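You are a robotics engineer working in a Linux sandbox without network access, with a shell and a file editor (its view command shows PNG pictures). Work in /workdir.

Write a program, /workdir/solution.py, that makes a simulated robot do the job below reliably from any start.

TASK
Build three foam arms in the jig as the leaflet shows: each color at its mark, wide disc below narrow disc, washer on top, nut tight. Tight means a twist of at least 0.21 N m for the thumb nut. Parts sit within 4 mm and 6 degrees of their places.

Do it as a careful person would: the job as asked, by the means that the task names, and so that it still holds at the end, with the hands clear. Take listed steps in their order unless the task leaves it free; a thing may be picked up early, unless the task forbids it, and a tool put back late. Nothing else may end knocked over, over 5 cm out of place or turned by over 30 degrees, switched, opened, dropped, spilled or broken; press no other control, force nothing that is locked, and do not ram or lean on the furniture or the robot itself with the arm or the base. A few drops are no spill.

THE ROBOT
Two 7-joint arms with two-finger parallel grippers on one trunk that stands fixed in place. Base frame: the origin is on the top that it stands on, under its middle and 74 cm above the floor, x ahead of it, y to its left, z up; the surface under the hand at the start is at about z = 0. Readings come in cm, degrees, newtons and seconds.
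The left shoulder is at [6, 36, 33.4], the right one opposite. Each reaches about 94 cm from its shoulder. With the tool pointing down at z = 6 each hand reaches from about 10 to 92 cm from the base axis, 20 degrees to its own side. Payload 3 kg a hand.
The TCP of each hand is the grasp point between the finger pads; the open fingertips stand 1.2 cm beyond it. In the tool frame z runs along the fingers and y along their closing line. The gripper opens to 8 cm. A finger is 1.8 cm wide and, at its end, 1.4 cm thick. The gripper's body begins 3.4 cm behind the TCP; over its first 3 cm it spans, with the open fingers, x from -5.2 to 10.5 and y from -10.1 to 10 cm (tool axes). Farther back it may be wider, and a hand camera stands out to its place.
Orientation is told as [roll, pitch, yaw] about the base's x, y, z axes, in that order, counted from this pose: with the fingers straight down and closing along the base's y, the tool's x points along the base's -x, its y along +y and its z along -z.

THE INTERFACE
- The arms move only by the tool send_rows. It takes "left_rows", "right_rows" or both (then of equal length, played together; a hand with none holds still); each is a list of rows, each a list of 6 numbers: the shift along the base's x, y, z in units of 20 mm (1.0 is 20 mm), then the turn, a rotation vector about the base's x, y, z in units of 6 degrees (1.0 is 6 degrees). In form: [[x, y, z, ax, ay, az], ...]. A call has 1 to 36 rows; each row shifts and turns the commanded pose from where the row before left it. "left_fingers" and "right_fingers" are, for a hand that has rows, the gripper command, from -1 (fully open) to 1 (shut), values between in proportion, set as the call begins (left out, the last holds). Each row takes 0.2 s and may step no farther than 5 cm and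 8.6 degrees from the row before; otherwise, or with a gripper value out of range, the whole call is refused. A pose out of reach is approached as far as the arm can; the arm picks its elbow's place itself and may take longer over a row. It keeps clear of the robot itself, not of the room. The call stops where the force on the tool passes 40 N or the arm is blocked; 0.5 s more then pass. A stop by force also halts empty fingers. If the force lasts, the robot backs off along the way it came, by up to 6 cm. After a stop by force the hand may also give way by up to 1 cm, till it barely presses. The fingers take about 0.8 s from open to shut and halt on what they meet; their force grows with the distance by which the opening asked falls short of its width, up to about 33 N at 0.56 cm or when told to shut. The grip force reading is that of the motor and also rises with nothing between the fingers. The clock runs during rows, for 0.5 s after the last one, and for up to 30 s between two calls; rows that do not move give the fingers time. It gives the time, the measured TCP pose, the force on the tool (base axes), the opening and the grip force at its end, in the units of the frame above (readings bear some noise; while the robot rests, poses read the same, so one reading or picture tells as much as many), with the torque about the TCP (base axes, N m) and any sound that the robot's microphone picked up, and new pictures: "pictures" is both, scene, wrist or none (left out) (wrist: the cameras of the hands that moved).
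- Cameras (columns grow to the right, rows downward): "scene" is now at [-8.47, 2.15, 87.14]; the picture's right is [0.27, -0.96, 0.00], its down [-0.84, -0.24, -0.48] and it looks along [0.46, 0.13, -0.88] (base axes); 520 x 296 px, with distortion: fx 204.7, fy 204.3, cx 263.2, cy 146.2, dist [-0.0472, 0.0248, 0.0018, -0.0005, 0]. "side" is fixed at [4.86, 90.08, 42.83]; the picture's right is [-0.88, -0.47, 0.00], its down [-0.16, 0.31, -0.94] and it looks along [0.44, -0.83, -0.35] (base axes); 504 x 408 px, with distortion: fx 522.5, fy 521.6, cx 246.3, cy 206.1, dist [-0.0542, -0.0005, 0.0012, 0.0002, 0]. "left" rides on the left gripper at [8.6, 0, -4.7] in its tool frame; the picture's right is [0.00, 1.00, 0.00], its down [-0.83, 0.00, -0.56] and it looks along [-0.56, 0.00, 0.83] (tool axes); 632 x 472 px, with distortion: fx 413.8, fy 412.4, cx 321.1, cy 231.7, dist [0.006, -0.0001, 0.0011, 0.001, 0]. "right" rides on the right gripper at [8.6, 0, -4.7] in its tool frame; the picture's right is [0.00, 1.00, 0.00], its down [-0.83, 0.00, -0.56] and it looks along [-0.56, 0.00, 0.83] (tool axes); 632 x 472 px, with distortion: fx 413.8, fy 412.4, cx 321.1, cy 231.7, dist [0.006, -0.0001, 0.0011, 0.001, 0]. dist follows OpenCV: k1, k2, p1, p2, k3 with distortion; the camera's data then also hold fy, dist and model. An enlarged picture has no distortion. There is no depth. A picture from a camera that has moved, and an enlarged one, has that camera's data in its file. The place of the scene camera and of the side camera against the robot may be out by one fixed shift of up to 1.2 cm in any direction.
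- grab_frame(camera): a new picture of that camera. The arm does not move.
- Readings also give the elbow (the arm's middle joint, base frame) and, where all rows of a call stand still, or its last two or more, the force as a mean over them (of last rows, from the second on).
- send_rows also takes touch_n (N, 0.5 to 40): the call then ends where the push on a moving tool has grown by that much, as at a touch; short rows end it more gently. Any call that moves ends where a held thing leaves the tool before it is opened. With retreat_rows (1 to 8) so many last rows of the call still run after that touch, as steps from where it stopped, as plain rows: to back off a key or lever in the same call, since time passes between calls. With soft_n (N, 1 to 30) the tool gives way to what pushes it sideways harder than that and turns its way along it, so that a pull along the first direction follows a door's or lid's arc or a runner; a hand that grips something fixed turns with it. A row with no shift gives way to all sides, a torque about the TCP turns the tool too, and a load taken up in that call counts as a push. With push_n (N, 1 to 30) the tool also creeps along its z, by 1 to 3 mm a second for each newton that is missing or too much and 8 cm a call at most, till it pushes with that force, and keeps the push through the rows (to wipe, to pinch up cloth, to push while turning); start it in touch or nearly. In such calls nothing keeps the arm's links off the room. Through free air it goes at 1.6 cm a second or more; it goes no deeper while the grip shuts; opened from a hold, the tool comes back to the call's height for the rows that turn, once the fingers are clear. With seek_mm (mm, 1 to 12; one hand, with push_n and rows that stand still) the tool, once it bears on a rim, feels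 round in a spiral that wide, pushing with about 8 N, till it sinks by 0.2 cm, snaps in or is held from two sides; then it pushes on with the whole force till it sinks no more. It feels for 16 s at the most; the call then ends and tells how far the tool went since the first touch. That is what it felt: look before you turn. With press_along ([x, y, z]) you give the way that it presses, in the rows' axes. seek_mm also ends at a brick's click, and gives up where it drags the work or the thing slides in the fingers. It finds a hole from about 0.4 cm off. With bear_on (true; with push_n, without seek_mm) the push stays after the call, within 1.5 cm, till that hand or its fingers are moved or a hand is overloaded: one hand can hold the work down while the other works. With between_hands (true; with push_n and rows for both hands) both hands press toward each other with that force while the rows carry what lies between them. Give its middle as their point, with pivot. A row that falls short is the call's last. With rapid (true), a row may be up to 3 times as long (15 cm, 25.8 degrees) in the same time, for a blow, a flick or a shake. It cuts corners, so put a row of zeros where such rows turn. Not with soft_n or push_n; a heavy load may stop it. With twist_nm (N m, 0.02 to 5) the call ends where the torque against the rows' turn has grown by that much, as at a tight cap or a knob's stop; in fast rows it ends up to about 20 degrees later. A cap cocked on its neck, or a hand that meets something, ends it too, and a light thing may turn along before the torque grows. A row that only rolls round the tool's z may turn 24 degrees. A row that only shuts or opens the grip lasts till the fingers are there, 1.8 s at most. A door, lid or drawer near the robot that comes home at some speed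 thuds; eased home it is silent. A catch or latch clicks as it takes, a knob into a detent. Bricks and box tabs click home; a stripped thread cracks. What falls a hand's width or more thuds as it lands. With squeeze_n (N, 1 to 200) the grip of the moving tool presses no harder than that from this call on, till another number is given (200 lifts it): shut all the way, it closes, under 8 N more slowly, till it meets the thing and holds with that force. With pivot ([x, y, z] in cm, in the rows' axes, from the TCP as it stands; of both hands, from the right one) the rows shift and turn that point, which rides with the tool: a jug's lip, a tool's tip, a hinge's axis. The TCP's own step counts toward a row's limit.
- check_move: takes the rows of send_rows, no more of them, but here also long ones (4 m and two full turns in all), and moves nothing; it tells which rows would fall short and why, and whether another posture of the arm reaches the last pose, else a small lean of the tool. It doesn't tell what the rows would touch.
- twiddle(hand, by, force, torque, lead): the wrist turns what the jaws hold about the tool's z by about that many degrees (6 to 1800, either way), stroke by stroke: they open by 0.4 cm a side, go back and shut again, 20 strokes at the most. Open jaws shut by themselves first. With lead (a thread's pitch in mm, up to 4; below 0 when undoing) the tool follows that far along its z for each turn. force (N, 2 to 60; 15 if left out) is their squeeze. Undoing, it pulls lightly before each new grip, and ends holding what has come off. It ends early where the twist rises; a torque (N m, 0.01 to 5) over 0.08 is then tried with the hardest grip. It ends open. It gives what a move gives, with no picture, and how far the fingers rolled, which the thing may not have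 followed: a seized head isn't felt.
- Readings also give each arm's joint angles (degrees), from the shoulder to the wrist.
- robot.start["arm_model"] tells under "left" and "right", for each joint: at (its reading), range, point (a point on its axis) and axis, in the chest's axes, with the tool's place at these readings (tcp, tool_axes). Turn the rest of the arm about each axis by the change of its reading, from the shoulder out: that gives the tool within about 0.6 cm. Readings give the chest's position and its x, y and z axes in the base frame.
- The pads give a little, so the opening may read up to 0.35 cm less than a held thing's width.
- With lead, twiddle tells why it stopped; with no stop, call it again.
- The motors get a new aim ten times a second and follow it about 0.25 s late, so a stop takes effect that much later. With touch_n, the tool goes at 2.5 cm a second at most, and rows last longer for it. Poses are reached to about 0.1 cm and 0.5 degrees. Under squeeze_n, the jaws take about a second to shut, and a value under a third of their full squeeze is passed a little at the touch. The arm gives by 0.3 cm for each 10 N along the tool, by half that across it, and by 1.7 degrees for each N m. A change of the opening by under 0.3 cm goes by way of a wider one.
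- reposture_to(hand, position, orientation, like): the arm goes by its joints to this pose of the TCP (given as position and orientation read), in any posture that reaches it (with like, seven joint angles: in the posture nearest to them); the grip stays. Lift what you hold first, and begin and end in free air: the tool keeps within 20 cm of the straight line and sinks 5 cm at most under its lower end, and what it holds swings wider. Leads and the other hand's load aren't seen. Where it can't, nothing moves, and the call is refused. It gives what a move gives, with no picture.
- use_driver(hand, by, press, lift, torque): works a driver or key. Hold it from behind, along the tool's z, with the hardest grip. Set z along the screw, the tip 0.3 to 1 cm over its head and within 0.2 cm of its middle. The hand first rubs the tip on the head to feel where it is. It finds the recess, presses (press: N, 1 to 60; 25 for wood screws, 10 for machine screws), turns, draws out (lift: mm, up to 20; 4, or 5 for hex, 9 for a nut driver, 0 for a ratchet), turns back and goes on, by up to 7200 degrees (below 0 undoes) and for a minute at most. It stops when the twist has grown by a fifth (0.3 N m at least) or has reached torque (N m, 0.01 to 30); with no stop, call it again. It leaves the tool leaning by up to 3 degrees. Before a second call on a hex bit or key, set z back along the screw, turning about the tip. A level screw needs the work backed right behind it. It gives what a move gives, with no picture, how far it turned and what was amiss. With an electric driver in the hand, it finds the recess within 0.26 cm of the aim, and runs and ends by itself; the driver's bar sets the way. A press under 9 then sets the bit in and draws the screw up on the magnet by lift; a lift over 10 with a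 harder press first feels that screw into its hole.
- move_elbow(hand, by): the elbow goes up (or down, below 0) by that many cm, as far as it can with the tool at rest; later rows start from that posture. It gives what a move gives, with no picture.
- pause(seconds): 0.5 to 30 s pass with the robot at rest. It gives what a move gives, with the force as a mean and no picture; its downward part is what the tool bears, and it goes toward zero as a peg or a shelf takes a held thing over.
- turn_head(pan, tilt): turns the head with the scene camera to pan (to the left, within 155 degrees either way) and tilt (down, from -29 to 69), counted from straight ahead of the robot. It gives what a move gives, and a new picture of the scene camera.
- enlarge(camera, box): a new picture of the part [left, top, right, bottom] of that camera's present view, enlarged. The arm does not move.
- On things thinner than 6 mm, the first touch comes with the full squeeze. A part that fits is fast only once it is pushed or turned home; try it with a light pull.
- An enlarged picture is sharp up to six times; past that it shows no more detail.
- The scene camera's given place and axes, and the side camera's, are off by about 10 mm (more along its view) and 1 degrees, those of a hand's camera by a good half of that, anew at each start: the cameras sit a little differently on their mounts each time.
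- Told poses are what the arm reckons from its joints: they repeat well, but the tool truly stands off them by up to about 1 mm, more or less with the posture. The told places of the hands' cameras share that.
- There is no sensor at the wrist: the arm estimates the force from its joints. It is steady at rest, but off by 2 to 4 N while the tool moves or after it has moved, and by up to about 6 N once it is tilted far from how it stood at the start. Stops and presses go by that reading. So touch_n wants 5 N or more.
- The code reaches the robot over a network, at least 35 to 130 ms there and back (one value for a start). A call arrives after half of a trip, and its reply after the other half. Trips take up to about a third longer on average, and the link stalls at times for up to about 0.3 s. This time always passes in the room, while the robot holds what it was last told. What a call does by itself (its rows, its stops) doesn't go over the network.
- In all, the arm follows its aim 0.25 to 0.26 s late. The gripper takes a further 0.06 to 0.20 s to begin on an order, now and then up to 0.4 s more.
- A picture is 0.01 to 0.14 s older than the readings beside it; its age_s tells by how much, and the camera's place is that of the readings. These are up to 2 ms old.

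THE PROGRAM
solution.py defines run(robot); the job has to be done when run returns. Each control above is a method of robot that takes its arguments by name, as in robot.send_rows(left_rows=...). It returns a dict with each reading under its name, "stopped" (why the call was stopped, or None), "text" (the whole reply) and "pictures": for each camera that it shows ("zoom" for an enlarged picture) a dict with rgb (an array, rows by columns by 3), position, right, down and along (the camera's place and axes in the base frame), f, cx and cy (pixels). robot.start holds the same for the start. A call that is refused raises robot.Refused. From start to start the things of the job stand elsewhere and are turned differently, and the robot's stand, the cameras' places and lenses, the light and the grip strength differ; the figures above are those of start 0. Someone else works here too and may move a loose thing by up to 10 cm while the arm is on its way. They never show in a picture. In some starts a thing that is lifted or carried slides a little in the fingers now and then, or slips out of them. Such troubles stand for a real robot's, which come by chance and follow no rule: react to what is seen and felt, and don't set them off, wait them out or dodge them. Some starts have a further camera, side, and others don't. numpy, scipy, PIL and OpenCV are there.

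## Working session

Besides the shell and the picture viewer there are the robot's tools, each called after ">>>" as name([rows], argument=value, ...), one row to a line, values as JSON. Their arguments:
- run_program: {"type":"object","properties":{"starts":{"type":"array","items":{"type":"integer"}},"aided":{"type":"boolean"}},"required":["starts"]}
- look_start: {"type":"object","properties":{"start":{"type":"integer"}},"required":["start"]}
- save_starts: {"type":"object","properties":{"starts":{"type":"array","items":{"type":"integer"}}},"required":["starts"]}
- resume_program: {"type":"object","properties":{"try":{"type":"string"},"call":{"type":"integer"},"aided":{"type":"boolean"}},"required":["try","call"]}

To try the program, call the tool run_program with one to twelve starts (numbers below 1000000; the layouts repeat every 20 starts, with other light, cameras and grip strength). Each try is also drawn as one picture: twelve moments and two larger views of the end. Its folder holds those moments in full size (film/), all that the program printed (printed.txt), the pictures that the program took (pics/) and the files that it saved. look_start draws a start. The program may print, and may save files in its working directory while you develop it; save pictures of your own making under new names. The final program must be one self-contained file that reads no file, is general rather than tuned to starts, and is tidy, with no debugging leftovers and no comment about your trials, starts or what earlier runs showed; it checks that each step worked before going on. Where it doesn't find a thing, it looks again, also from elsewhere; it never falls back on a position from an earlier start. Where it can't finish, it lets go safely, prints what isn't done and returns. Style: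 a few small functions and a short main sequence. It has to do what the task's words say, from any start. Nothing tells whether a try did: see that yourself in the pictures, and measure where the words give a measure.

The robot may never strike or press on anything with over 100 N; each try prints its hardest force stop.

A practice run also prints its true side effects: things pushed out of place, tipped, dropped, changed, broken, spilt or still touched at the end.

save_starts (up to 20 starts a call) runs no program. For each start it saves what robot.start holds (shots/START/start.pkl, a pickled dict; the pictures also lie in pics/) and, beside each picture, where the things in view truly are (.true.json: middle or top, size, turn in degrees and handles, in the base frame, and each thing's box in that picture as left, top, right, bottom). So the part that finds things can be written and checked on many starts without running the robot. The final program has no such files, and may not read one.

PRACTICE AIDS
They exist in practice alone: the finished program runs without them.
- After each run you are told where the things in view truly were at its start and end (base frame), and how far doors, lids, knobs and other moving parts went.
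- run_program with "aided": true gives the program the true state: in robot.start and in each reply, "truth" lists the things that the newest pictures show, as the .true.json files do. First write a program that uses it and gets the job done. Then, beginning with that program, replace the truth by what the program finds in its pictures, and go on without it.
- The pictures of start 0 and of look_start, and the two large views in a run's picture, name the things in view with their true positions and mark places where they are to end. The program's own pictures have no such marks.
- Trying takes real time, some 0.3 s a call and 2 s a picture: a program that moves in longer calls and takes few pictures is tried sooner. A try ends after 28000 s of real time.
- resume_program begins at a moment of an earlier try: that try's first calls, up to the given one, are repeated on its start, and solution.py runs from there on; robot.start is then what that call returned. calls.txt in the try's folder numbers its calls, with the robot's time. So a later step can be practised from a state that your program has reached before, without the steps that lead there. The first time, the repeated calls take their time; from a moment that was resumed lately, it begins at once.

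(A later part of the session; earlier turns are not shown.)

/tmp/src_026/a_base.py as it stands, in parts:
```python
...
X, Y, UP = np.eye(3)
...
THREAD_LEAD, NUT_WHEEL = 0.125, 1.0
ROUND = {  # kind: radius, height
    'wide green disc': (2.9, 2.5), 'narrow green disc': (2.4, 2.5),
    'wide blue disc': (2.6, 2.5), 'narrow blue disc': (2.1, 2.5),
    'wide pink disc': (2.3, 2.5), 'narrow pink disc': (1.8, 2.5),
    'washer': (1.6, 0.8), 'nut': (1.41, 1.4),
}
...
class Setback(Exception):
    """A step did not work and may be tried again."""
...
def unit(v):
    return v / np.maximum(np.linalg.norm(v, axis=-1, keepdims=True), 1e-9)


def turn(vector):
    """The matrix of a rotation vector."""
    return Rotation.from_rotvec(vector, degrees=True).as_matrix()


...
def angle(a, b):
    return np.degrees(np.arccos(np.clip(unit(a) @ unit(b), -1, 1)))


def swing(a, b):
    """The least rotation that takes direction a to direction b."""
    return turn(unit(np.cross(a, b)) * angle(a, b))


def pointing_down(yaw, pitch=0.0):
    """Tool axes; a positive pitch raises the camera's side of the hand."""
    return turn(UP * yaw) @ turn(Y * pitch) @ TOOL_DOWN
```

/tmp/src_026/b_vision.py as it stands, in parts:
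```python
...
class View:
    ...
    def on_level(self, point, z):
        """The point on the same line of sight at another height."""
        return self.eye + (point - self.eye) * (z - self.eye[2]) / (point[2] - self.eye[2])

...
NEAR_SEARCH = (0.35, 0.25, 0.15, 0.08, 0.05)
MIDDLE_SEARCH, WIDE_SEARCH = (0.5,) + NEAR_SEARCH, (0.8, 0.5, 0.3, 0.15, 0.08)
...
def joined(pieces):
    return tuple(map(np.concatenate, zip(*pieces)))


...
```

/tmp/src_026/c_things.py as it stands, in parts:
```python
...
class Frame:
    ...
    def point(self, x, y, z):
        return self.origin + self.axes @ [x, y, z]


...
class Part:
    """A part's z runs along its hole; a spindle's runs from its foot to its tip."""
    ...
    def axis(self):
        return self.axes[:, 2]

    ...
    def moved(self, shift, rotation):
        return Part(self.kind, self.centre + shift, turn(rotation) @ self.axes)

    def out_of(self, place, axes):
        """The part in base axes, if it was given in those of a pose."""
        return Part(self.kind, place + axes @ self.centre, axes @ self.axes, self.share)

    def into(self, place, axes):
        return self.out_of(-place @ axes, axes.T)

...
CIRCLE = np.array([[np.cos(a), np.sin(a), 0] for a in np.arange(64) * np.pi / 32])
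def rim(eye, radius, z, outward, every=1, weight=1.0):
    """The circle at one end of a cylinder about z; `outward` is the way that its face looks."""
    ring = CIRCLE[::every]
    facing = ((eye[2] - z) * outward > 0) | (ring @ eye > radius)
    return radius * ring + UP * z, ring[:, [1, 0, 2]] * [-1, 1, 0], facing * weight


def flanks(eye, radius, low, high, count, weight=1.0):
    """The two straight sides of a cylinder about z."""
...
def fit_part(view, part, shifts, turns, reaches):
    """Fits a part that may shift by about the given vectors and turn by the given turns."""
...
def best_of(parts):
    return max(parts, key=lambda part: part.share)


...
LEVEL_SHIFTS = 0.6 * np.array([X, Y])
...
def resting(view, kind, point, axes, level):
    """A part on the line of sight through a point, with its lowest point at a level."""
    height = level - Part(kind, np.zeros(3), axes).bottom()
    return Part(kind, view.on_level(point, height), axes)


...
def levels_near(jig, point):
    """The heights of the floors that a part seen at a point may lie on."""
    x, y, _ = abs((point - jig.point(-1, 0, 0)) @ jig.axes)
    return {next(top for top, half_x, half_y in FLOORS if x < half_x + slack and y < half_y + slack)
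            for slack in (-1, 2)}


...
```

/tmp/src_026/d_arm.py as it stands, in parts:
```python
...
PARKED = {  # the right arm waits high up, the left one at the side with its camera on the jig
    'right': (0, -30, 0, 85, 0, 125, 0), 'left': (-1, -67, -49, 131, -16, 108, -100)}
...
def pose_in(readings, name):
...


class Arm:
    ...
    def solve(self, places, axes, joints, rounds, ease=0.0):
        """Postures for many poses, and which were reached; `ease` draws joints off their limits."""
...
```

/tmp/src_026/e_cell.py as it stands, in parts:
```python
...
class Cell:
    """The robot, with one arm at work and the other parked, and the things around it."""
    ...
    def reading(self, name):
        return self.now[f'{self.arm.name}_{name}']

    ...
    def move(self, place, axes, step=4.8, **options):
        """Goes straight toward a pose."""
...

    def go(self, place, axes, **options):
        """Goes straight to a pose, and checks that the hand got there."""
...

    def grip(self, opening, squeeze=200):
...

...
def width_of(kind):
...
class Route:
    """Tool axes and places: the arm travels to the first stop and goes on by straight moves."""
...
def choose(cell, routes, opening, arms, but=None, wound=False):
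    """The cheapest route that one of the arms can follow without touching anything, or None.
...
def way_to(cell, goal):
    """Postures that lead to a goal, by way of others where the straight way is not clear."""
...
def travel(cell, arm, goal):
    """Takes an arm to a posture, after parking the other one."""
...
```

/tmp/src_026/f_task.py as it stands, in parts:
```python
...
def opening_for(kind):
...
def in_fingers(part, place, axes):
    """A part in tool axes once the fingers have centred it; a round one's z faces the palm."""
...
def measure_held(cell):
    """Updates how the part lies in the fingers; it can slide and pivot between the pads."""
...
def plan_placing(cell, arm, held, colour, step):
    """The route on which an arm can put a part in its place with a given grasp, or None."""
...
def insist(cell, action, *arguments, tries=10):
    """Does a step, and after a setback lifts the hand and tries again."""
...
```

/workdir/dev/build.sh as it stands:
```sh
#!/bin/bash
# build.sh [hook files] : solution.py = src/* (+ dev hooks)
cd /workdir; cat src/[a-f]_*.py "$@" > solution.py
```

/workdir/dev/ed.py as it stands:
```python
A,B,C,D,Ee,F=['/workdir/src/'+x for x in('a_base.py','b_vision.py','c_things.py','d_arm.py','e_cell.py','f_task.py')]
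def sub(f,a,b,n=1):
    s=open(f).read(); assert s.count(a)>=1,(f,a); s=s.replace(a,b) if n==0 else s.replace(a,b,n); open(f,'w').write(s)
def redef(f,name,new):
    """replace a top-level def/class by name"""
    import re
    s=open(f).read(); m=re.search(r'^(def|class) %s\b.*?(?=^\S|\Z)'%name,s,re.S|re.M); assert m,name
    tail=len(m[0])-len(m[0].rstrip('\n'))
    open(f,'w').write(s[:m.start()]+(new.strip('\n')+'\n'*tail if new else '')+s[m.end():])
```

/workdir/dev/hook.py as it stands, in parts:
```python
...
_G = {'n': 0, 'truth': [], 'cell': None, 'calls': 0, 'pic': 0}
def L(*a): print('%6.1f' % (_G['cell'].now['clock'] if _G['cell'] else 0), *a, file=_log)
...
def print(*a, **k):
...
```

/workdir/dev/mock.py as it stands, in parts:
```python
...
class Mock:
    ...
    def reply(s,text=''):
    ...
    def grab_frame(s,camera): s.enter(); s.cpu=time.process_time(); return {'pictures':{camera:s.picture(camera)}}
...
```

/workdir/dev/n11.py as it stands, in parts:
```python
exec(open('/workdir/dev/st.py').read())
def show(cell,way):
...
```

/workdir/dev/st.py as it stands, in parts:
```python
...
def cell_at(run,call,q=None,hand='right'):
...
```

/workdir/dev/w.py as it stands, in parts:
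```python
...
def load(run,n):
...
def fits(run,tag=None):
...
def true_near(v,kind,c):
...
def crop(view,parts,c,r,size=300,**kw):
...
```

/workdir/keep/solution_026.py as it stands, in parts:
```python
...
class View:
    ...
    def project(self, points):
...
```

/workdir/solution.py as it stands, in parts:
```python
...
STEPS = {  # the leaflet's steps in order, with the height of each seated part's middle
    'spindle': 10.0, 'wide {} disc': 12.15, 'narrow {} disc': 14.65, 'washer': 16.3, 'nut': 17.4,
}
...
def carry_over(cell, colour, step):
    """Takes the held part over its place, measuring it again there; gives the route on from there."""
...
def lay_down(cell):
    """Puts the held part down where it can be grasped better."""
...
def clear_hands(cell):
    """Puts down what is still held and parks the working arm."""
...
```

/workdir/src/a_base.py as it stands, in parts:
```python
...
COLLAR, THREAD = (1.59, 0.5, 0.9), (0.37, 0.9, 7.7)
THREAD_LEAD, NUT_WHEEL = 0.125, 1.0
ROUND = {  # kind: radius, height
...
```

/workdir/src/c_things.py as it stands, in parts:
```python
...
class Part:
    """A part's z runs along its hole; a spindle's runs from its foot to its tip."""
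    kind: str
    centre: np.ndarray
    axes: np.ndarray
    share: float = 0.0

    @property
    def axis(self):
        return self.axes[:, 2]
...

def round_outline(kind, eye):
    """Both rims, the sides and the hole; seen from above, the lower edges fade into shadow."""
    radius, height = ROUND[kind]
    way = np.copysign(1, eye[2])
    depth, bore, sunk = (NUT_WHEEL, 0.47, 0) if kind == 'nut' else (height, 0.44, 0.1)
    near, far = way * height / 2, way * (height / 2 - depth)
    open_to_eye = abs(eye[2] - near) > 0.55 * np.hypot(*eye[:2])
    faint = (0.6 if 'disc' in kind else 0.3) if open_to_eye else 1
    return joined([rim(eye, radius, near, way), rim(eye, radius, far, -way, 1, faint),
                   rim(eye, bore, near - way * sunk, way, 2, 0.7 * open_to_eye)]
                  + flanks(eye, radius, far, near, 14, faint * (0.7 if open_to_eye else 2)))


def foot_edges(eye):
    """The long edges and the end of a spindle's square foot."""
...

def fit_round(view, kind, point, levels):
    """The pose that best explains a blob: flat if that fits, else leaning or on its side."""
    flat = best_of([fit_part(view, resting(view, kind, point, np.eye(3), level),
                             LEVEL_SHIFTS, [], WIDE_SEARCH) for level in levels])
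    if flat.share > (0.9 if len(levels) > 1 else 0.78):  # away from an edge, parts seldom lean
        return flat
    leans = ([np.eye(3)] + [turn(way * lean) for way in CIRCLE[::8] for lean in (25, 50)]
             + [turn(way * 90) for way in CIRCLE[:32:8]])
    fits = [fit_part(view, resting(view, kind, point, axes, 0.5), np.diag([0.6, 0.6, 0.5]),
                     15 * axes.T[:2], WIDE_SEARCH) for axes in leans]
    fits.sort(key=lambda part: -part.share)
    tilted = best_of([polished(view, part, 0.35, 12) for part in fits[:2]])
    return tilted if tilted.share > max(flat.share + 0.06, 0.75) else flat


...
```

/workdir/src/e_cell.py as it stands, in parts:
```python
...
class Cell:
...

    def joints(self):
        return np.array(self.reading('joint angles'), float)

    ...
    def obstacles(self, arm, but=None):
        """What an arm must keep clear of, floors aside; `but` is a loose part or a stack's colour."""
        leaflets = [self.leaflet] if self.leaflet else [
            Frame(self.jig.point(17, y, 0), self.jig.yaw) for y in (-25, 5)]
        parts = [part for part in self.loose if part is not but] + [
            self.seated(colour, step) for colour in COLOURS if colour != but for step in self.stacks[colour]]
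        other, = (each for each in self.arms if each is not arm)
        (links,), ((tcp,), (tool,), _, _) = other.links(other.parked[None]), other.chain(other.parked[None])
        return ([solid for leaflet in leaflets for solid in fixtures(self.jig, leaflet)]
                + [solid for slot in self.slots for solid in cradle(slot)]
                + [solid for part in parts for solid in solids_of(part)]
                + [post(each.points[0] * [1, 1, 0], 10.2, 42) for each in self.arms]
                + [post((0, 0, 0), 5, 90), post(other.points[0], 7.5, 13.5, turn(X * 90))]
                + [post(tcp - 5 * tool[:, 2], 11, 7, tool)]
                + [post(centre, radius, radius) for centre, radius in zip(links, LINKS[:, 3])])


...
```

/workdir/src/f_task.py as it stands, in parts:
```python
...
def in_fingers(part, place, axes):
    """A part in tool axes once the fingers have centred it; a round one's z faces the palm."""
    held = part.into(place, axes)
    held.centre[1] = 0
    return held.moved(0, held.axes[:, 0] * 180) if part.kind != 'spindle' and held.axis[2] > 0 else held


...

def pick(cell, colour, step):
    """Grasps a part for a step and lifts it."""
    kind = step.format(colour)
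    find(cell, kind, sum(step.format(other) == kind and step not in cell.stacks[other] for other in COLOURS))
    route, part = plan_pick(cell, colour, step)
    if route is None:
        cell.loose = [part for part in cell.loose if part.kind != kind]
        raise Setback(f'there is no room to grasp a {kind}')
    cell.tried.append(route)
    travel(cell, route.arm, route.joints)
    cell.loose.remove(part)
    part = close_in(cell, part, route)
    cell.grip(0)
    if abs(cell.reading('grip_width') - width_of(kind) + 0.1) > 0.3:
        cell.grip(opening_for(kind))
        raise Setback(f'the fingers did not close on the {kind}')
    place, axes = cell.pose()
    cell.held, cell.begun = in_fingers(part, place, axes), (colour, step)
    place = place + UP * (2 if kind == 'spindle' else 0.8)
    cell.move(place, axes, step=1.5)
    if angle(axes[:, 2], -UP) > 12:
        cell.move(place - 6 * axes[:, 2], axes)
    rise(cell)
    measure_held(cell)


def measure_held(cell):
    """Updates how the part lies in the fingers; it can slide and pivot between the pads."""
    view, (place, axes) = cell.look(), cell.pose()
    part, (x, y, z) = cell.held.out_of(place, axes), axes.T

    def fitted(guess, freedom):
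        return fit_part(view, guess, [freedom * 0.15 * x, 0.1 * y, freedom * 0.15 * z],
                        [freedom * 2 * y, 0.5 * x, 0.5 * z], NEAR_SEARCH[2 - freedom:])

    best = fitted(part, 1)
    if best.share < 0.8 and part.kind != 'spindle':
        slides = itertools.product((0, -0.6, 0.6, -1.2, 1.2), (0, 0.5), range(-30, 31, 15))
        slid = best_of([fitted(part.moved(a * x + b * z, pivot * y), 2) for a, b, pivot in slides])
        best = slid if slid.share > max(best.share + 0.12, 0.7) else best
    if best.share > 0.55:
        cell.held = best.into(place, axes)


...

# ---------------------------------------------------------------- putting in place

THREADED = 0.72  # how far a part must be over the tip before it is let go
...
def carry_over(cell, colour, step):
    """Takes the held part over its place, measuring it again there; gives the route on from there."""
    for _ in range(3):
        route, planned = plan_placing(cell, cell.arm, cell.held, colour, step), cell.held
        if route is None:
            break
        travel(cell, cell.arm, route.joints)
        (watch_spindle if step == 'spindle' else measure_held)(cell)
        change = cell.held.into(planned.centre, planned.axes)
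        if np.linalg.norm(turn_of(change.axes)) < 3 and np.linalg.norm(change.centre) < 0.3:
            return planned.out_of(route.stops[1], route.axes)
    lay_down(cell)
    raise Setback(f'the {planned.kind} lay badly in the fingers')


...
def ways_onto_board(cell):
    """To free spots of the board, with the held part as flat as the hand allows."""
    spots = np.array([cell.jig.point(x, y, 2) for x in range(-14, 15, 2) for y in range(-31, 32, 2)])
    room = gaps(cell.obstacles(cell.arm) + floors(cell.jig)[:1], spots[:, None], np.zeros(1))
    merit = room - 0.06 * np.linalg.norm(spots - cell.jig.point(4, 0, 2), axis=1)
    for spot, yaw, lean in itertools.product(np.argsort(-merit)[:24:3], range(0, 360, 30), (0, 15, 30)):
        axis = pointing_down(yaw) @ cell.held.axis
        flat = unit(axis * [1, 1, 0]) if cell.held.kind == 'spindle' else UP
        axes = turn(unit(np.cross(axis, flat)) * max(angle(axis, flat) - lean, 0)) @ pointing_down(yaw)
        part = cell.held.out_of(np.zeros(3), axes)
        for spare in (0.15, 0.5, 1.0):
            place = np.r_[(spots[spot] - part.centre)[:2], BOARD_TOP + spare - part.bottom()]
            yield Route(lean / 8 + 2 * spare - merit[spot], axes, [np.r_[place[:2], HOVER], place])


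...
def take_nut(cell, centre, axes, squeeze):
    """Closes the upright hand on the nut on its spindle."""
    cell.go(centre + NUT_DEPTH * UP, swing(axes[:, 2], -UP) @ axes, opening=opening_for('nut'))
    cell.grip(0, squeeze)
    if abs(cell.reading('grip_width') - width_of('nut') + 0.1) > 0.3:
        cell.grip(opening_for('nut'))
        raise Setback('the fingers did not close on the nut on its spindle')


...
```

```bash
cd /workdir && cat dev/w.py; cat src/b_vision.py
```

```text
"""offline helpers for hook-saved views"""
import glob,pickle,time,sys,os
import numpy as np,cv2
exec(''.join(open(f).read() for f in sorted(glob.glob('/workdir/src/[a-f]_*.py'))))
from mont import mont
np.set_printoptions(precision=2,suppress=True,linewidth=220)
def kind_of(n): return 'spindle' if 'spindle' in n else n.replace('foam ','').replace('thick ','').replace('thumb ','')
class Fake:
    def __init__(s,d): s.d=d; s.arm=s; s.mount=d['mount']; s.cast=d['cast']; s.held=d['held'] and Part(**d['held'])
    def pose(s): return s.d['pose']
    def reading(s,n): return s.d['width']
def load(run,n):
    d=pickle.load(open(f'/workdir/runs/{run}/v{n:03d}.pkl','rb'))
    pic={**d['pic'],'rgb':cv2.imdecode(d['pic']['rgb'],1)}
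    v=Cell.view_of(Fake(d),pic); v.d=d; v.truth=d['truth']; v.jig=Frame(**d['jig']); return v
def fits(run,tag=None):
    return [(t,n,[p and Part(**p) for p in ps]) for t,n,ps in pickle.load(open(f'/workdir/runs/{run}/fits.pkl','rb')) if tag in(None,t)]
def true_near(v,kind,c):
    T=[t for t in v.truth if kind_of(t['name'])==kind]
    return min(T,key=lambda t:np.linalg.norm(c-t['centre'])) if T else None
def draw(view,parts,k=1,gain=1.3,label=None):
    im=cv2.resize(np.uint8(np.clip(view.rgb[...,::-1]*gain,0,255)),None,fx=k,fy=k,interpolation=cv2.INTER_CUBIC if k>1 else cv2.INTER_AREA)
    for p in parts:
        if p is None: continue
        P,_,f=outline_of(p,view)
        for q in (view.project(P[f>0])+.5)*k-.5: cv2.circle(im,tuple(int(a) for a in np.round(q)),0 if k<2 else 1,(0,255,255),-1)
    if label: cv2.putText(im,label,(4,16),0,.5,(0,0,255),2)
    return im
def crop(view,parts,c,r,size=300,**kw):
    px=view.project(np.array(c,float)); h=r*view.scale(np.array(c,float)); k=size/2/h; lab=kw.pop('label',None)
    im=draw(view,parts,k,**kw); M=np.float32([[1,0,size/2-(px[0]+.5)*k],[0,1,size/2-(px[1]+.5)*k]])
    im=cv2.warpAffine(im,M,(size,size))
    if lab: cv2.putText(im,lab,(4,16),0,.5,(0,0,255),2)
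    return im

# ---------------------------------------------------------------- pictures and edge fits

class View:
    """A picture with its camera. `mount` corrects the told camera pose, in camera axes."""

    def __init__(self, picture, mount, cast):
        self.rgb = np.float32(picture['rgb'])
        self.told = (np.array(picture['position'], float),
                     np.array([picture['right'], picture['down'], picture['along']], float).T)
        self.focal = np.array([picture['f'], picture.get('fy', picture['f'])])
        self.middle = np.array([picture['cx'], picture['cy']])
        self.dist = picture.get('dist', np.zeros(5))
        self.cast = cast
        self.hidden = np.zeros(self.rgb.shape[:2], np.uint8)
        self.set_mount(mount)

    def set_mount(self, mount):
        (place, axes), self.mount = self.told, mount
        self.eye, self.axes = place + axes @ mount[:3], axes @ turn(mount[3:6])

    def project(self, points):
        local = (points - self.eye) @ self.axes
        flat = np.clip(local[..., :2] / np.maximum(local[..., 2:], 0.1), -3, 3)
        x, y = flat[..., 0], flat[..., 1]
        k1, k2, p1, p2 = self.dist[:4]
        r2 = np.minimum(x * x + y * y, 1.5)
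        gain = 1 + r2 * (k1 + r2 * k2) + 2 * (p1 * y + p2 * x)
        return np.stack([x * gain + p2 * r2, y * gain + p1 * r2], -1) * self.focal + self.middle

    def on_level(self, point, z):
        """The point on the same line of sight at another height."""
        return self.eye + (point - self.eye) * (z - self.eye[2]) / (point[2] - self.eye[2])

    def hide(self, points):
        cv2.fillConvexPoly(self.hidden, cv2.convexHull(np.int32(self.project(points))), 1)

    def scale(self, point):
        """Pixels per cm at a point."""
        return self.focal[0] / max((point - self.eye) @ self.axes[:, 2], 1.0)

    def area(self, point, radius):
        """The part of the picture, in its own proportions, that holds a ball round a point."""
        size = np.array(self.hidden.shape[::-1])
        half = np.clip(radius * self.scale(point) / size[1], 1 / 10, 1 / 2) * size
        middle = np.clip(self.project(point), half, size - half)
        return [int(round(edge)) for edge in (*(middle - half), *(middle + half))]

    def shows(self, pixels):
        """Which pixels lie in the picture and not behind the fingers."""
        column, row = np.moveaxis(np.int32(np.round(pixels)), -1, 0)
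        height, width = self.hidden.shape
        inside = (column > 1) & (column < width - 2) & (row > 1) & (row < height - 2)
        return inside & (self.hidden[row * inside, column * inside] == 0)

    def sample(self, pixels, image=None):
        grid = np.float32(pixels).reshape(-1, pixels.shape[-2], 2)
        image = self.rgb if image is None else image
        values = cv2.remap(image, grid, None, cv2.INTER_LINEAR, borderMode=cv2.BORDER_REPLICATE)
        return values.reshape(pixels.shape[:-1] + image.shape[2:])

    def chroma(self, rgb):
        """Log red and log blue against green, less the camera's colour cast."""
        log = np.log(rgb + 6)
        return log[..., [0, 2]] - log[..., 1:2] - self.cast


CONTRAST = np.float32([[0.33, 0.34, 0.33], [0.9, -0.9, 0], [0, -0.9, 0.9]]).T


def edge_profiles(view, pixels, normals, reach):
    """Edge strength at steps of half a pixel across an outline."""
    steps = np.arange(-np.ceil(reach) - 3, np.ceil(reach) + 3.1, 0.5)
    tangents = normals[:, ::-1] * [1, -1]
    across = pixels[:, None] + steps[:, None] * normals[:, None]
    rgb = np.mean([view.sample(across + side * tangents[:, None]) for side in (-1.5, 0, 1.5)], 0)
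    slope = gaussian_filter1d(rgb @ CONTRAST, 2.0, axis=1, order=1, mode='nearest')
    return steps, 2 * np.linalg.norm(slope, axis=2) / (rgb.mean((1, 2))[:, None] + 15)


def find_edges(view, points, tangents, reach):
    """For outline points: the pixel of the edge next to each, its normal and its strength."""
    pixels = view.project(points)
    normals = unit(view.project(points + 0.01 * tangents) - pixels)[:, ::-1] * [1, -1]
    reach = max(reach * view.scale(points.mean(0)), 1.5)
    steps, strength = edge_profiles(view, pixels, normals, reach)
    before, here, after = strength[:, :-2], strength[:, 1:-1], strength[:, 2:]
    steps = steps[1:-1]
    peaks = (here >= before) & (here > after) & (np.abs(steps) <= reach)
    merit = peaks * np.sqrt(here) * np.exp(-0.7 * (steps / reach) ** 2)
    best = np.arange(len(points)), merit.argmax(1)
    bend = np.minimum(before[best] - 2 * here[best] + after[best], -1e-9)
    offset = steps[best[1]] + np.clip(0.25 * (before[best] - after[best]) / bend, -0.25, 0.25)
    found = pixels + offset[:, None] * normals
    return found, normals, here[best] * peaks[best] * view.shows(found)


NEAR_SEARCH = (0.35, 0.25, 0.15, 0.08, 0.05)
MIDDLE_SEARCH, WIDE_SEARCH = (0.5,) + NEAR_SEARCH, (0.8, 0.5, 0.3, 0.15, 0.08)


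def fit(views, outline, guess, spread, reaches):
    """Moves a model until its outline lies on the pictures' edges.

    outline(values, view) gives points, tangents and how well each can be seen. `spread`
    is how far each value may be from the guess, `reaches` how far each pass seeks edges.
    Returns the values and, for each view, the share of the outline that lies on an edge.
    """
    guess, spread = np.array(guess, float), np.array(spread, float)
    values, nudges = guess.copy(), np.diag(spread * 1e-3)
    for reach in reaches:
        slopes, misses, weights, slacks, shares = [], [], [], [], []
        for view in views:
            points, tangents, plain = outline(values, view)
            pixels = view.project(points)
            use = (plain > 0) & view.shows(pixels)
            if use.sum() < 8:
                shares.append(0.0)
                continue
            found, normals, strength = find_edges(view, points[use], tangents[use], reach)
            scale = view.scale(points[use].mean(0))
            moved = [view.project(outline(values + nudge, view)[0][use]) for nudge in nudges]
            slopes.append(((moved - pixels[use]) * normals).sum(2).T * 1e3)
            misses.append(((found - pixels[use]) * normals).sum(1))
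            weights.append(np.clip(strength / 0.04, 0, 1) ** 2 * plain[use])
            slacks.append(np.full(use.sum(), max(0.3 * reach * scale, 0.6)))
            shares.append(weights[-1] @ (abs(misses[-1]) < 0.7 + 0.025 * scale) / plain[use].sum())
        if not slopes:
            break
        slope, miss, weight, slack = map(np.concatenate, (slopes, misses, weights, slacks))
        step = np.zeros(len(values))
        for _ in range(6):
            trust = weight / (1 + ((miss - slope @ step) / slack) ** 2) ** 2 / (2 * slack) ** 2
            step = np.linalg.solve(slope.T * trust @ slope + np.eye(len(values)),
                                   slope.T * trust @ miss + (guess - values) / spread)
        values = values + step * spread
    return values, shares


def segment(start, end, count):
    """Points and tangents along a straight edge, short of its ends."""
    start, end = np.array(start, float), np.array(end, float)
    points = start + np.linspace(0.1, 0.9, count)[:, None] * (end - start)
    return points, np.tile(unit(end - start), (count, 1))


def rectangle(x, y, z, half_x, half_y, count):
    corners = [(x + a * half_x, y + b * half_y, z) for a, b in ((1, 1), (-1, 1), (-1, -1), (1, -1))]
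    return [segment(corners[i - 1], corners[i], count) for i in range(4)]


def joined(pieces):
    return tuple(map(np.concatenate, zip(*pieces)))


def ground_plan(view, middle, half_x, half_y, step, yaw=0.0):
    """Grid points on a level plane, and the picture's colour at each."""
    along_x, along_y = np.meshgrid(np.arange(-half_x, half_x + 1e-6, step),
                                   np.arange(-half_y, half_y + 1e-6, step), indexing='ij')
    points = middle + np.dstack([along_x, along_y, 0 * along_x]) @ turn(UP * yaw).T
    return points, view.sample(view.project(points))
```

```bash
cd /workdir; cat > dev/u1.py <<'E'
from w import *
import json
ims=[]
for n in (181,190,191,192,198,210,221,232,157,174,168,156):
    v=load('027_start102',n)
    T=[t for t in v.truth if 'nut' in t['name'] and t['centre'][2]<10 or 'nut' in t['name'] and t['centre'][2]>20]
    T=[t for t in T if t['tilt']>170] or T
    t=min(T,key=lambda t:np.linalg.norm(v.project(np.array(t['centre'],float))-v.middle))
    ims.append(crop(v,[],t['centre'],2.4,300,gain=2.0,label='%d t%d'%(n,t['tilt'])))
cv2.imwrite('/tmp/u1.png',np.vstack([np.hstack(ims[i:i+4]) for i in (0,4,8)]))
# all true upside-down nuts in saved views
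for run in sorted(glob.glob('/workdir/runs/02[17]_start*')):
    ns=[]
    for f in sorted(glob.glob(run+'/v*.pkl'))[100::3]:
        d=pickle.load(open(f,'rb'))
        if any('nut' in t['name'] and t['tilt']>60 for t in d['truth']): ns.append((int(f[-7:-4]),[t['tilt'] for t in d['truth'] if 'nut' in t['name'] and t['tilt']>60][0]))
    if ns: print(run[-12:],ns[0],ns[-1])
E
cd dev && OMP_NUM_THREADS=1 python3 -u u1.py; cat st.py | head -30
```

```text
/021_start62 (101, 90) (821, 90)
/021_start66 (896, 180) (905, 180)
/021_start68 (101, 90) (281, 90)
/021_start70 (296, 180) (311, 180)
027_start102 (176, 180) (293, 180)
"""load a hook state into a Cell on the mock robot"""
import sys; _argv=sys.argv; sys.argv=sys.argv[:1]
exec(open('/workdir/dev/mock.py').read().split("if __name__")[0]); sys.argv=_argv
import re
def unplain(x):
    if isinstance(x,tuple) and len(x)==2 and isinstance(x[0],str) and x[0] in('Part','Frame','Arm','View'):
        o=object.__new__(globals()[x[0]]); o.__dict__.update(unplain(x[1])); return o
    if isinstance(x,dict): return {k:unplain(v) for k,v in x.items()}
    if isinstance(x,list): return [unplain(v) for v in x]
    return x
def cell_at(run,call,q=None,hand='right'):
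    s=int(run.split('start')[1])%20; m=Mock(s); cell=Cell(m)
    f=max(f for f in glob.glob(f'runs/{run}/state*.pkl') if int(f[-8:-4])<=call)
    cell.__dict__.update(unplain(pickle.load(open(f,'rb')))); cell.arm=[a for a in cell.arms if a.name==hand][0]
    for a in cell.arms: a.parked=np.array(PARKED[a.name],float); m.q[a.name]=a.parked.copy()
    if q is None:
        for l in open(f'runs/{run}/log.txt'):
            k=re.search(r'#(\d+) \S+ (\w) .* q \[(.*?)\]',l)
            if k and int(k[1])<=call and k[2]==hand[0]: q=k[3].split()
    m.q[hand]=np.array(q,float); cell.now=m.reply(); return m,cell
```

View /tmp/u1.png

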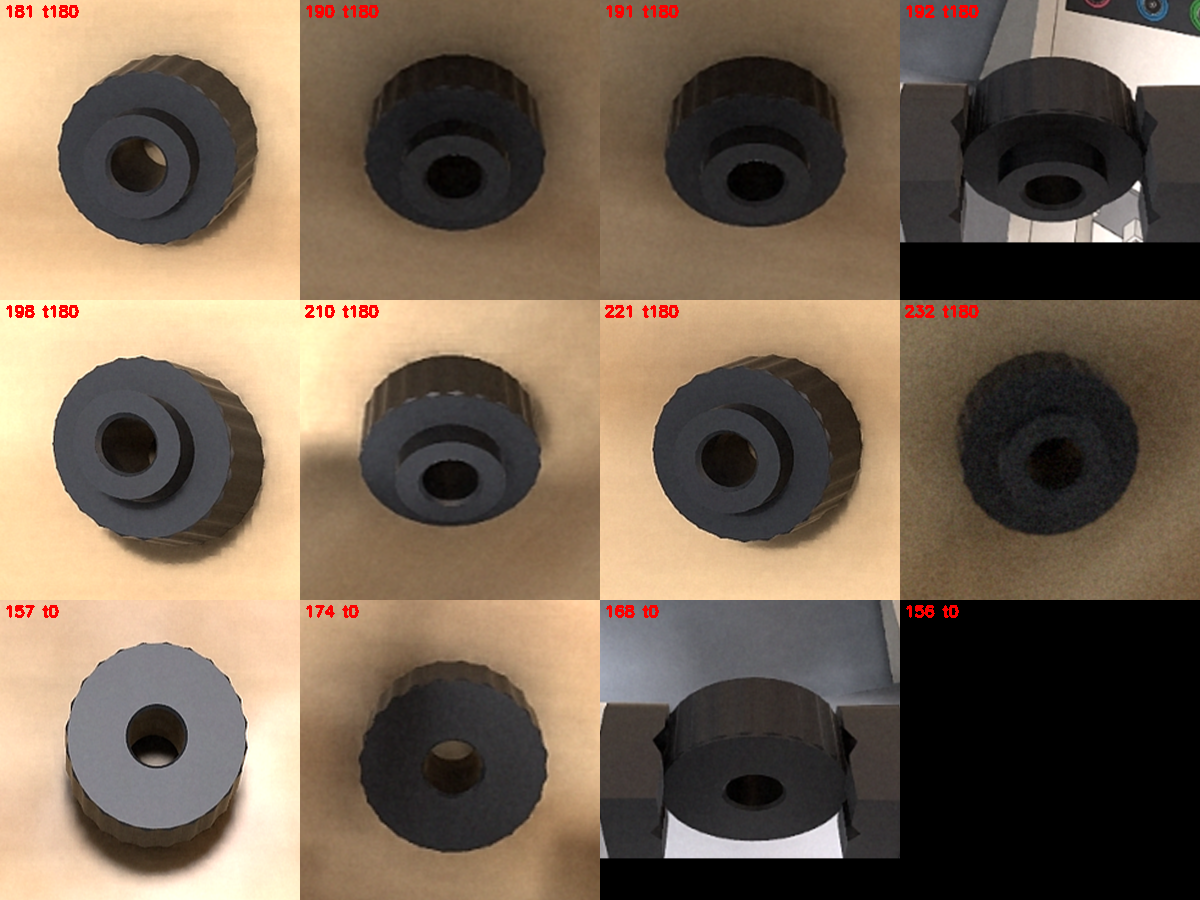

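```bash
cd /workdir && python3 - <<'E'
import sys; sys.path.insert(0,'/workdir/dev')
from ed import *
sub(A,"THREAD_LEAD, NUT_WHEEL = 0.125, 1.0","THREAD_LEAD, NUT_WHEEL, NUT_BOSS = 0.125, 1.0, 0.8  # the wheel's height, the radius of the boss under it")
sub(C,'''    """A part's z runs along its hole; a spindle's runs from its foot to its tip."""''',
'''    """A part's z runs along its hole; a spindle's from foot to tip, a nut's from boss to wheel."""''')
redef(C,'round_outline','''
def round_outline(kind, eye):
    """Both rims, the sides, the hole and a nut's boss; seen from above, the lower edges fade into shadow."""
    radius, height = ROUND[kind]
    way = int(np.copysign(1, eye[2]))
    depth, bore, sunk = (NUT_WHEEL, 0.47, 0) if kind == 'nut' else (height, 0.44, 0.1)
    near, far = (height / 2, height / 2 - depth)[::way]
    open_to_eye = abs(eye[2] - near) > 0.55 * np.hypot(*eye[:2])
    faint = (0.6 if 'disc' in kind else 0.3) if open_to_eye else 1
    boss = [rim(eye, NUT_BOSS, z, 1, 1, way < 0) for z in (near, -height / 2) if kind == 'nut']
    return joined([rim(eye, radius, near, way), rim(eye, radius, far, -way, 1, faint),
                   rim(eye, bore, way * (height / 2 - sunk), way, 2, 0.7 * open_to_eye)]
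                  + flanks(eye, radius, far, near, 14, faint * (0.7 if open_to_eye else 2)) + boss)
''')
sub(C,'''def fit_round(view, kind, point, levels):
    """The pose that best explains a blob: flat if that fits, else leaning or on its side."""
    flat = best_of([fit_part(view, resting(view, kind, point, np.eye(3), level),
                             LEVEL_SHIFTS, [], WIDE_SEARCH) for level in levels])
''','''def flips_of(kind):
    """The turns that show a round part's different faces."""
    return (0, 180) if kind == 'nut' else (0,)


def fit_round(view, kind, point, levels):
    """The pose that best explains a blob: flat if that fits, else leaning or on its side."""
    flat = best_of([fit_part(view, resting(view, kind, point, turn(X * flip), level),
                             LEVEL_SHIFTS, [], WIDE_SEARCH) for level in levels for flip in flips_of(kind)])
''')
sub(C,"+ [turn(way * 90) for way in CIRCLE[:32:8]])","+ [turn(way * (90 + flip)) for way in CIRCLE[:32:8] for flip in flips_of(kind)])")
sub(F,'''    """A part in tool axes once the fingers have centred it; a round one's z faces the palm."""
    held = part.into(place, axes)
    held.centre[1] = 0
    return held.moved(0, held.axes[:, 0] * 180) if part.kind != 'spindle' and held.axis[2] > 0 else held
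''','''    """A part in tool axes once the fingers have centred it; a disc's or washer's z faces the palm."""
    held = part.into(place, axes)
    held.centre[1] = 0
    either_way = part.kind not in ('spindle', 'nut')
    return held.moved(0, held.axes[:, 0] * 180) if either_way and held.axis[2] > 0 else held
''')
sub(F,'''        slides = itertools.product((0, -0.6, 0.6, -1.2, 1.2), (0, 0.5), range(-30, 31, 15))
''','''        pivots = [pivot + flip for pivot in range(-30, 31, 15) for flip in flips_of(part.kind)]
        slides = itertools.product((0, -0.6, 0.6, -1.2, 1.2), (0, 0.5), pivots)
''')
sub(F,"flat = unit(axis * [1, 1, 0]) if cell.held.kind == 'spindle' else UP","flat = unit(axis * ([1, 1, 0] if cell.held.kind == 'spindle' else UP))")
E
cat > dev/u2.py <<'E'
from w import *
runs=sys.argv[1:]
R={}
for run in [r.split('/')[-1] for p in runs for r in sorted(glob.glob('/workdir/runs/'+p))]:
    for tag,n,ps in fits(run):
        p=ps[0]
        if p is None or p.kind!='nut' or tag not in('identify','held'): continue
        v=load(run,n); t=true_near(v,'nut',p.centre) if v.truth else None
        if v.truth and (t is None or np.linalg.norm(p.centre-t['centre'])>1.5): continue
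        up=not t or t['tilt']<10
        if not up and t['tilt']<170: continue
        if tag=='identify':
            pt=v.on_level(p.centre,2.4)
            s=[best_of([fit_part(v,resting(v,'nut',pt,turn(X*f),l),LEVEL_SHIFTS,[],WIDE_SEARCH) for l in levels_near(v.jig,pt)]) for f in (0,180)]
        else:
            place,axes=v.d['pose']; x,y,z=axes.T
            if not up: p=Part('nut',np.array(t['centre']),np.eye(3))
            s=[best_of([fit_part(v,p.moved(a*x+b*z,(f+pv)*y),[.3*x,.1*y,.3*z],[4*y,.5*x,.5*z],NEAR_SEARCH) for a in(0,-.6,.6) for b in (0,) for pv in (0,15,-15)]) for f in (0,180)]
        R.setdefault((tag,up),[]).append((s[0].share,s[1].share))
        if not up or s[1].share>s[0].share-0.08: print(run[-12:],tag,n,'up' if up else 'FLIPPED','%.2f %.2f'%(s[0].share,s[1].share),(s[1].centre-t['centre']) if t else '')
for k,a in R.items():
    a=np.array(a); print(k,len(a),'mean',a.mean(0),'min',a.min(0),'max',a.max(0),'diff',(a[:,0]-a[:,1]).min(),(a[:,0]-a[:,1]).max())
E
cd dev; (OMP_NUM_THREADS=1 python3 -u u2.py '027_*' '021_start66' '021_start70' > /tmp/a.txt 2>&1 &  OMP_NUM_THREADS=1 python3 -u u2.py '022_*' '020_*' > /tmp/b.txt 2>&1; wait); tail -32 /tmp/a.txt | cut -c1-150; tail -12 /tmp/b.txt | cut -c1-150
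```

```text
027_start102 identify 181 FLIPPED 0.77 0.90 [ 0.02  0.09 -0.  ]
027_start102 held 192 FLIPPED 0.72 0.78 [-0.29 -0.05  0.17]
027_start102 identify 198 FLIPPED 0.69 0.82 [ 0.    0.08 -0.  ]
027_start102 held 211 FLIPPED 0.60 0.84 [-0.06 -0.01  0.  ]
027_start102 identify 221 FLIPPED 0.72 0.87 [-0.01  0.06 -0.  ]
027_start102 identify 232 FLIPPED 0.64 0.79 [ 0.06 -0.01  0.  ]
027_start102 identify 239 FLIPPED 0.69 0.89 [-0.    0.02  0.  ]
027_start102 held 246 FLIPPED 0.68 0.80 [0.15 0.24 0.21]
027_start102 identify 252 FLIPPED 0.69 0.89 [-0.05  0.09 -0.  ]
027_start102 identify 264 FLIPPED 0.58 0.87 [-0.01  0.02  0.  ]
027_start102 identify 278 FLIPPED 0.74 0.88 [-0.03  0.13 -0.  ]
027_start102 identify 290 FLIPPED 0.62 0.89 [-0.03  0.06  0.  ]
('identify', True) 203 mean [0.96 0.53] min [0.8  0.35] max [1.   0.65] diff 0.282251636586881 0.6018350720312386
('held', True) 84 mean [0.88 0.45] min [0.63 0.27] max [0.98 0.75] diff 0.13029766270909648 0.6341876086206761
('identify', False) 9 mean [0.68 0.87] min [0.58 0.79] max [0.77 0.9 ] diff -0.2937268646115907 -0.13136741770346927
('held', False) 3 mean [0.67 0.81] min [0.6  0.78] max [0.72 0.84] diff -0.23873737685331997 -0.05765080653442667
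020_start42 identify 218 up 0.22 0.18 
020_start42 identify 245 up 0.22 0.19 
020_start45 identify 27 up 0.00 1.00 
('identify', True) 235 mean [0.95 0.51] min [0.   0.18] max [1. 1.] diff -1.0 0.5262735727517789
('held', True) 133 mean [0.88 0.46] min [0.64 0.24] max [1.   0.78] diff 0.1761903507029574 0.5845903004903688
```

```bash
cd /workdir && python3 - <<'E'
import sys; sys.path.insert(0,'/workdir/dev')
from ed import *
sub(Ee,'''    def joints(self):
''','''    def other(self, arm):
        return self.arms[1 - self.arms.index(arm)]

    def joints(self):
''')
sub(Ee,"        other, = (each for each in self.arms if each is not arm)\n","        other = self.other(arm)\n")
sub(F,'''def pick(cell, colour, step):''','''def close_on(cell, kind, squeeze=200):
    """Shuts the fingers, and checks by their opening that they hold the part."""
    cell.grip(0, squeeze)
    if abs(cell.reading('grip_width') - width_of(kind) + 0.1) > 0.3:
        cell.grip(opening_for(kind))
        raise Setback(f'the fingers did not close on the {kind}')


def pick(cell, colour, step):''')
sub(F,'''    cell.grip(0)
    if abs(cell.reading('grip_width') - width_of(kind) + 0.1) > 0.3:
        cell.grip(opening_for(kind))
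        raise Setback(f'the fingers did not close on the {kind}')
    place, axes = cell.pose()
''','''    close_on(cell, kind)
    place, axes = cell.pose()
''')
sub(F,'''    cell.grip(0, squeeze)
    if abs(cell.reading('grip_width') - width_of('nut') + 0.1) > 0.3:
        cell.grip(opening_for('nut'))
        raise Setback('the fingers did not close on the nut on its spindle')
''','''    close_on(cell, 'nut', squeeze)
''')
sub(F,'''# ---------------------------------------------------------------- putting in place
''','''# ---------------------------------------------------------------- turning a nut over

@contextlib.contextmanager
def waiting(cell, arm):
    """Has an arm wait where it is, not parked, while the other one works."""
    parked, arm.parked = arm.parked, np.array(cell.now[f'{arm.name}_joint angles'], float)
    try:
        yield
    finally:
        arm.parked = parked


def hold_out(cell):
    """Holds the part out toward the other arm, high over the free back of the board."""
    place = cell.jig.point(8, 0, 36) * [1, 0, 1]
    level = swing(-UP, cell.other(cell.arm).points[0] - cell.arm.points[0])
    routes = [Route(0, level @ pointing_down(yaw), [place, place]) for yaw in range(0, 360, 45)]
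    route = choose(cell, routes, 8, [cell.arm])
    if route is None:
        raise Setback('there is no room to pass the nut over')
    travel(cell, cell.arm, route.joints)
    measure_held(cell)


def take_over(cell, nut, across):
    """The other hand grasps the nut from its wheel's side, with its fingers between those that hold it."""
    place, x = nut.centre + 0.75 * nut.axis, unit(across - nut.axis * (nut.axis @ across))
    routes = [Route(0, np.array([way, np.cross(way, nut.axis), -nut.axis]).T,
                    [place + 9 * nut.axis, place + 4 * nut.axis]) for way in (x, -x)]
    route = choose(cell, routes, 8, [cell.other(cell.arm)])
    if route is None:
        raise Setback('the other hand cannot reach the nut')
    travel(cell, route.arm, route.joints)
    cell.go(route.stops[1], route.axes, opening=opening_for('nut'))
    cell.go(place, route.axes, step=0.6, touch_n=9)
    close_on(cell, 'nut')


def withdraw(cell, arm):
    """Opens one of two hands that face each other, draws it back and parks it."""
    with waiting(cell, cell.other(arm)):
        cell.arm = arm
        cell.grip(opening_for('nut'))
        place, axes = cell.pose()
        cell.move(place - 9 * axes[:, 2], axes)
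        insist(cell, travel, arm, arm.parked)
    cell.arm = cell.other(arm)


def turn_over(cell):
    """Passes a nut that is held upside down to the other hand, which then holds it upright."""
    hold_out(cell)
    giver, (place, axes) = cell.arm, cell.pose()
    nut, cell.held, empty = cell.held.out_of(place, axes), None, cell.other(giver)
    try:
        with waiting(cell, giver):
            take_over(cell, nut, axes[:, 1])
        empty = giver
    finally:
        pose = pose_in(cell.now, cell.other(empty).name)
        withdraw(cell, empty)
        cell.held = in_fingers(nut, *pose)


# ---------------------------------------------------------------- putting in place
''')
sub(F,'''    for _ in range(3):
        route, planned = plan_placing''','''    for _ in range(3):
        if step == 'nut' and angle(cell.held.axis, UP) < 25:
            turn_over(cell)
        route, planned = plan_placing''')
E
cat > dev/u3.py <<'E'
exec(open('/workdir/dev/st.py').read())
for run in ('027_start102','027_start97','027_start98'):
  for hand in('left','right'):
    for lean in (0,20,-20):
        f=sorted(glob.glob(f'runs/{run}/state*.pkl'))[-1]
        m,cell=cell_at(run,int(f[-8:-4]),q=PARKED[hand],hand=hand); cell.robot=m
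        r=choose(cell,[Route(0,pointing_down(y),[cell.jig.point(-11,-10,24)]*2) for y in range(0,360,30)],8,[cell.arm]); m.q[hand]=r.joints; cell.now=m.reply()
        cell.held=Part('nut',np.array([0,0,.7]),turn(Y*lean)); giver=cell.arm
        globals()['measure_held']=lambda c:None
        out=[]
        def tv(c,arm,goal):
            if arm is not c.arm: tv(c,c.arm,c.arm.parked); c.arm=arm
            if abs(goal-c.joints()).max()<1: return
            w=way_to(c,goal); out.append('%s%d %s'%(arm.name[0],len(w),np.round(goal).astype(int).tolist() if goal is not arm.parked else 'park')); m.q[arm.name]=goal.copy(); c.now=m.reply()
        def mv(s,place,axes,**k):
            q,ok=s.arm.solve(place[None],axes[None],s.joints()[None],20); out.append('' if ok[0] else 'UNREACHED'); m.q[s.arm.name]=q[0]; s.now=m.reply()
        globals()['travel']=tv; Cell.move=mv; Cell.go=mv; Cell.grip=lambda *a,**k:None; globals()['close_on']=lambda *a:None
        try: turn_over(cell); r=plan_placing(cell,cell.arm,cell.held,'pink','nut')
        except Setback as e: out.append(str(e))
        print(run[-3:],hand,lean,' '.join(filter(None,out)),cell.arm.name,np.round(cell.held.centre,2),np.round(cell.held.axis,2),r is not None)
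E
OMP_NUM_THREADS=1 python3 -u dev/u3.py 2>&1 | tail -20 | cut -c1-200
```

```text
Traceback (most recent call last):
  File "/workdir/dev/u3.py", line 7, in <module>
    r=choose(cell,[Route(0,pointing_down(y),[cell.jig.point(-11,-10,24)]*2) for y in range(0,360,30)],8,[cell.arm]); m.q[hand]=r.joints; cell.now=m.reply()
                                                                                                                               ^^^^^^^^
AttributeError: 'NoneType' object has no attribute 'joints'
```

```bash
cd /workdir && sed -i 's/\[cell.jig.point(-11,-10,24)\]\*2) for y in range(0,360,30)\]/[cell.jig.point(x,-10,24)]*2) for y in range(0,360,30) for x in (-11,8)]/' dev/u3.py && OMP_NUM_THREADS=1 python3 -u dev/u3.py 2>&1 | tail -20 | cut -c1-200
```

```text
102 left 0 l1 [29, -15, 0, 153, 112, 71, -187] r1 [16, -22, -5, 160, 97, 81, -94] l1 park right [-0.   0.   0.8] [ 0. -0. -1.] True
102 left 20 l1 [29, -15, 0, 153, 112, 71, -187] r1 [10, 3, -4, 146, 90, 107, 75] l1 park right [0.  0.  0.8] [-0.  0. -1.] True
102 left -20 l1 [29, -15, 0, 153, 112, 71, -187] r1 [33, -43, -5, 166, 101, 44, -80] l1 park right [-0.   0.   0.8] [-0. -0. -1.] True
102 right 0 r1 [29, -15, 0, 153, 112, 71, -7] l1 [16, -22, -5, 160, 97, 81, -94] r1 park left [-0.   0.   0.7] [ 0.  0. -1.] True
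102 right 20 r1 [29, -15, 0, 153, 112, 71, -7] l1 [33, -43, -5, 166, 101, 44, -80] r1 park left [-0.   0.   0.7] [ 0.  0. -1.] True
102 right -20 r1 [29, -15, 0, 153, 112, 71, -7] l1 [10, 3, -4, 146, 90, 106, 75] r1 park left [0.  0.  0.7] [-0. -0. -1.] True
t97 left 0 l1 [25, -8, 0, 146, 109, 73, -6] r1 [-22, -15, 29, 152, 100, 91, -93] l1 park right [-0.   0.   0.8] [ 0.  0. -1.] True
t97 left 20 l1 [25, -8, 0, 146, 109, 73, -6] r1 [-8, -36, 26, 160, 106, 68, -79] l1 park right [-0.   0.   0.8] [ 0.  0. -1.] True
t97 left -20 l1 [25, -8, 0, 146, 109, 73, -6] r1 [9, 9, -3, 138, 90, 107, 78] l1 park right [0.  0.  0.8] [-0. -0. -1.] True
t97 right 0 r1 [25, -8, 0, 146, 109, 73, -6] l1 [13, -13, -4, 151, 96, 83, -94] r2 park left [-0.   0.   0.8] [ 0. -0. -1.] True
t97 right 20 r1 [25, -8, 0, 146, 109, 73, -6] l1 [27, -32, -4, 159, 100, 50, -83] r2 park left [-0.   0.   0.7] [ 0. -0. -1.] True
t97 right -20 r1 [25, -8, 0, 146, 109, 73, -6] l1 [9, 9, -3, 138, 90, 107, 78] r2 park left [0.  0.  0.8] [ 0.  0. -1.] True
t98 left 0 l1 [25, -8, 0, 145, 109, 73, -96] r1 [13, -13, -4, 151, 96, 83, -4] l1 park right [0.  0.  0.8] [ 0. -0. -1.] True
t98 left 20 l1 [25, -8, 0, 145, 109, 73, -96] r1 [17, -12, -4, 163, 120, 89, -18] l1 park right [0.  0.  0.8] [ 0. -0. -1.] True
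t98 left -20 l1 [25, -8, 0, 145, 109, 73, -96] r1 [13, -8, -4, 136, 75, 85, 9] l1 park right [0.  0.  0.8] [-0. -0. -1.] True
t98 right 0 r1 [25, -8, 0, 145, 109, 73, -6] l1 [13, -13, -4, 151, 96, 83, -94] r1 park left [-0.   0.   0.8] [ 0.  0. -1.] True
t98 right 20 r1 [25, -8, 0, 145, 109, 73, -6] l1 [26, -32, -4, 159, 100, 51, -83] r1 park left [-0.   0.   0.8] [ 0.  0. -1.] True
t98 right -20 r1 [25, -8, 0, 145, 109, 73, -6] l1 [9, 9, -3, 137, 90, 107, 78] r1 park left [0.  0.  0.8] [-0. -0. -1.] True
```

```bash
cd /workdir && cat > dev/h_flip.py <<'E'


# ---- experiment: one nut is flipped or dropped again and again, and has to be brought upright over its place
def _tn(cell, near):
    T = [t for t in _G['truth'] if 'nut' in t['name']]
    if not T: return None
    t = min(T, key=lambda t: np.linalg.norm(np.array(t['centre']) - near)); return np.array(t['centre']) - cell.jig.origin, t['tilt']
_turn_over = turn_over
def turn_over(cell):
    L('FLIP begin', cell.arm.name, cell.held.centre, cell.held.axis); _turn_over(cell); L('FLIP end', cell.arm.name, cell.held.centre, cell.held.axis)
def _ready(cell):
    if not cell.held: pick(cell, 'blue', 'nut')
    carry_over(cell, 'blue', 'nut')
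    L('READY', cell.arm.name, cell.held.centre, _tn(cell, cell.pose()[0]))
def _go(robot):
    global take_stock, measure_held
    cell = Cell(robot)
    for arm in reversed(cell.arms): insist(cell, calibrate, arm, tries=5)
    insist(cell, survey, tries=3)
    cell.stacks = {'green': list(STEPS), 'pink': list(STEPS), 'blue': list(STEPS)[:-1]}
    rng = np.random.default_rng(int(robot.start['pictures']['scene']['f'] * 1000))
    insist(cell, _ready)
    others = [p.centre for p in cell.loose if p.kind == 'nut']; stock = take_stock
    def take_stock(cell, view):
        stock(cell, view); drop()
    def drop():
        for p in cell.loose:
            if p.kind == 'nut' and any(np.linalg.norm(p.centre - o) < 1 for o in others): p.kind = 'washer'
    drop()
    for k in range(5):
        if k in (0, 3):
            real, measure_held = measure_held, lambda c: None
            cell.held = cell.held.moved(0, X * 180); L('FORCE'); _turn_over(cell); cell.held = cell.held.moved(0, X * 180)
            measure_held = real; measure_held(cell); lay_down(cell)
        else:
            spot = cell.jig.point(rng.choice([-10, 9]), rng.uniform(-10, 8), 24)
            r = choose(cell, [Route(0, pointing_down(y), [spot, spot]) for y in range(0, 360, 30)], 8, [cell.arm])
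            if r is None: continue
            travel(cell, cell.arm, r.joints); cell.held = None; cell.grip(8); robot.pause(seconds=2); robot.grab_frame(camera='scene')
            L('DROP', [(np.array(t['centre']) - cell.jig.origin, t['tilt']) for t in _G['truth'] if 'nut' in t['name'] and all(np.linalg.norm(t['centre'] - o) > 1 for o in others)])
        insist(cell, _ready, tries=4)
    clear_hands(cell)
_run = _go
E
bash dev/build.sh dev/hook.py dev/h_flip.py; python3 -c "import ast;ast.parse(open('solution.py').read())"
```

```text
(no output)
```

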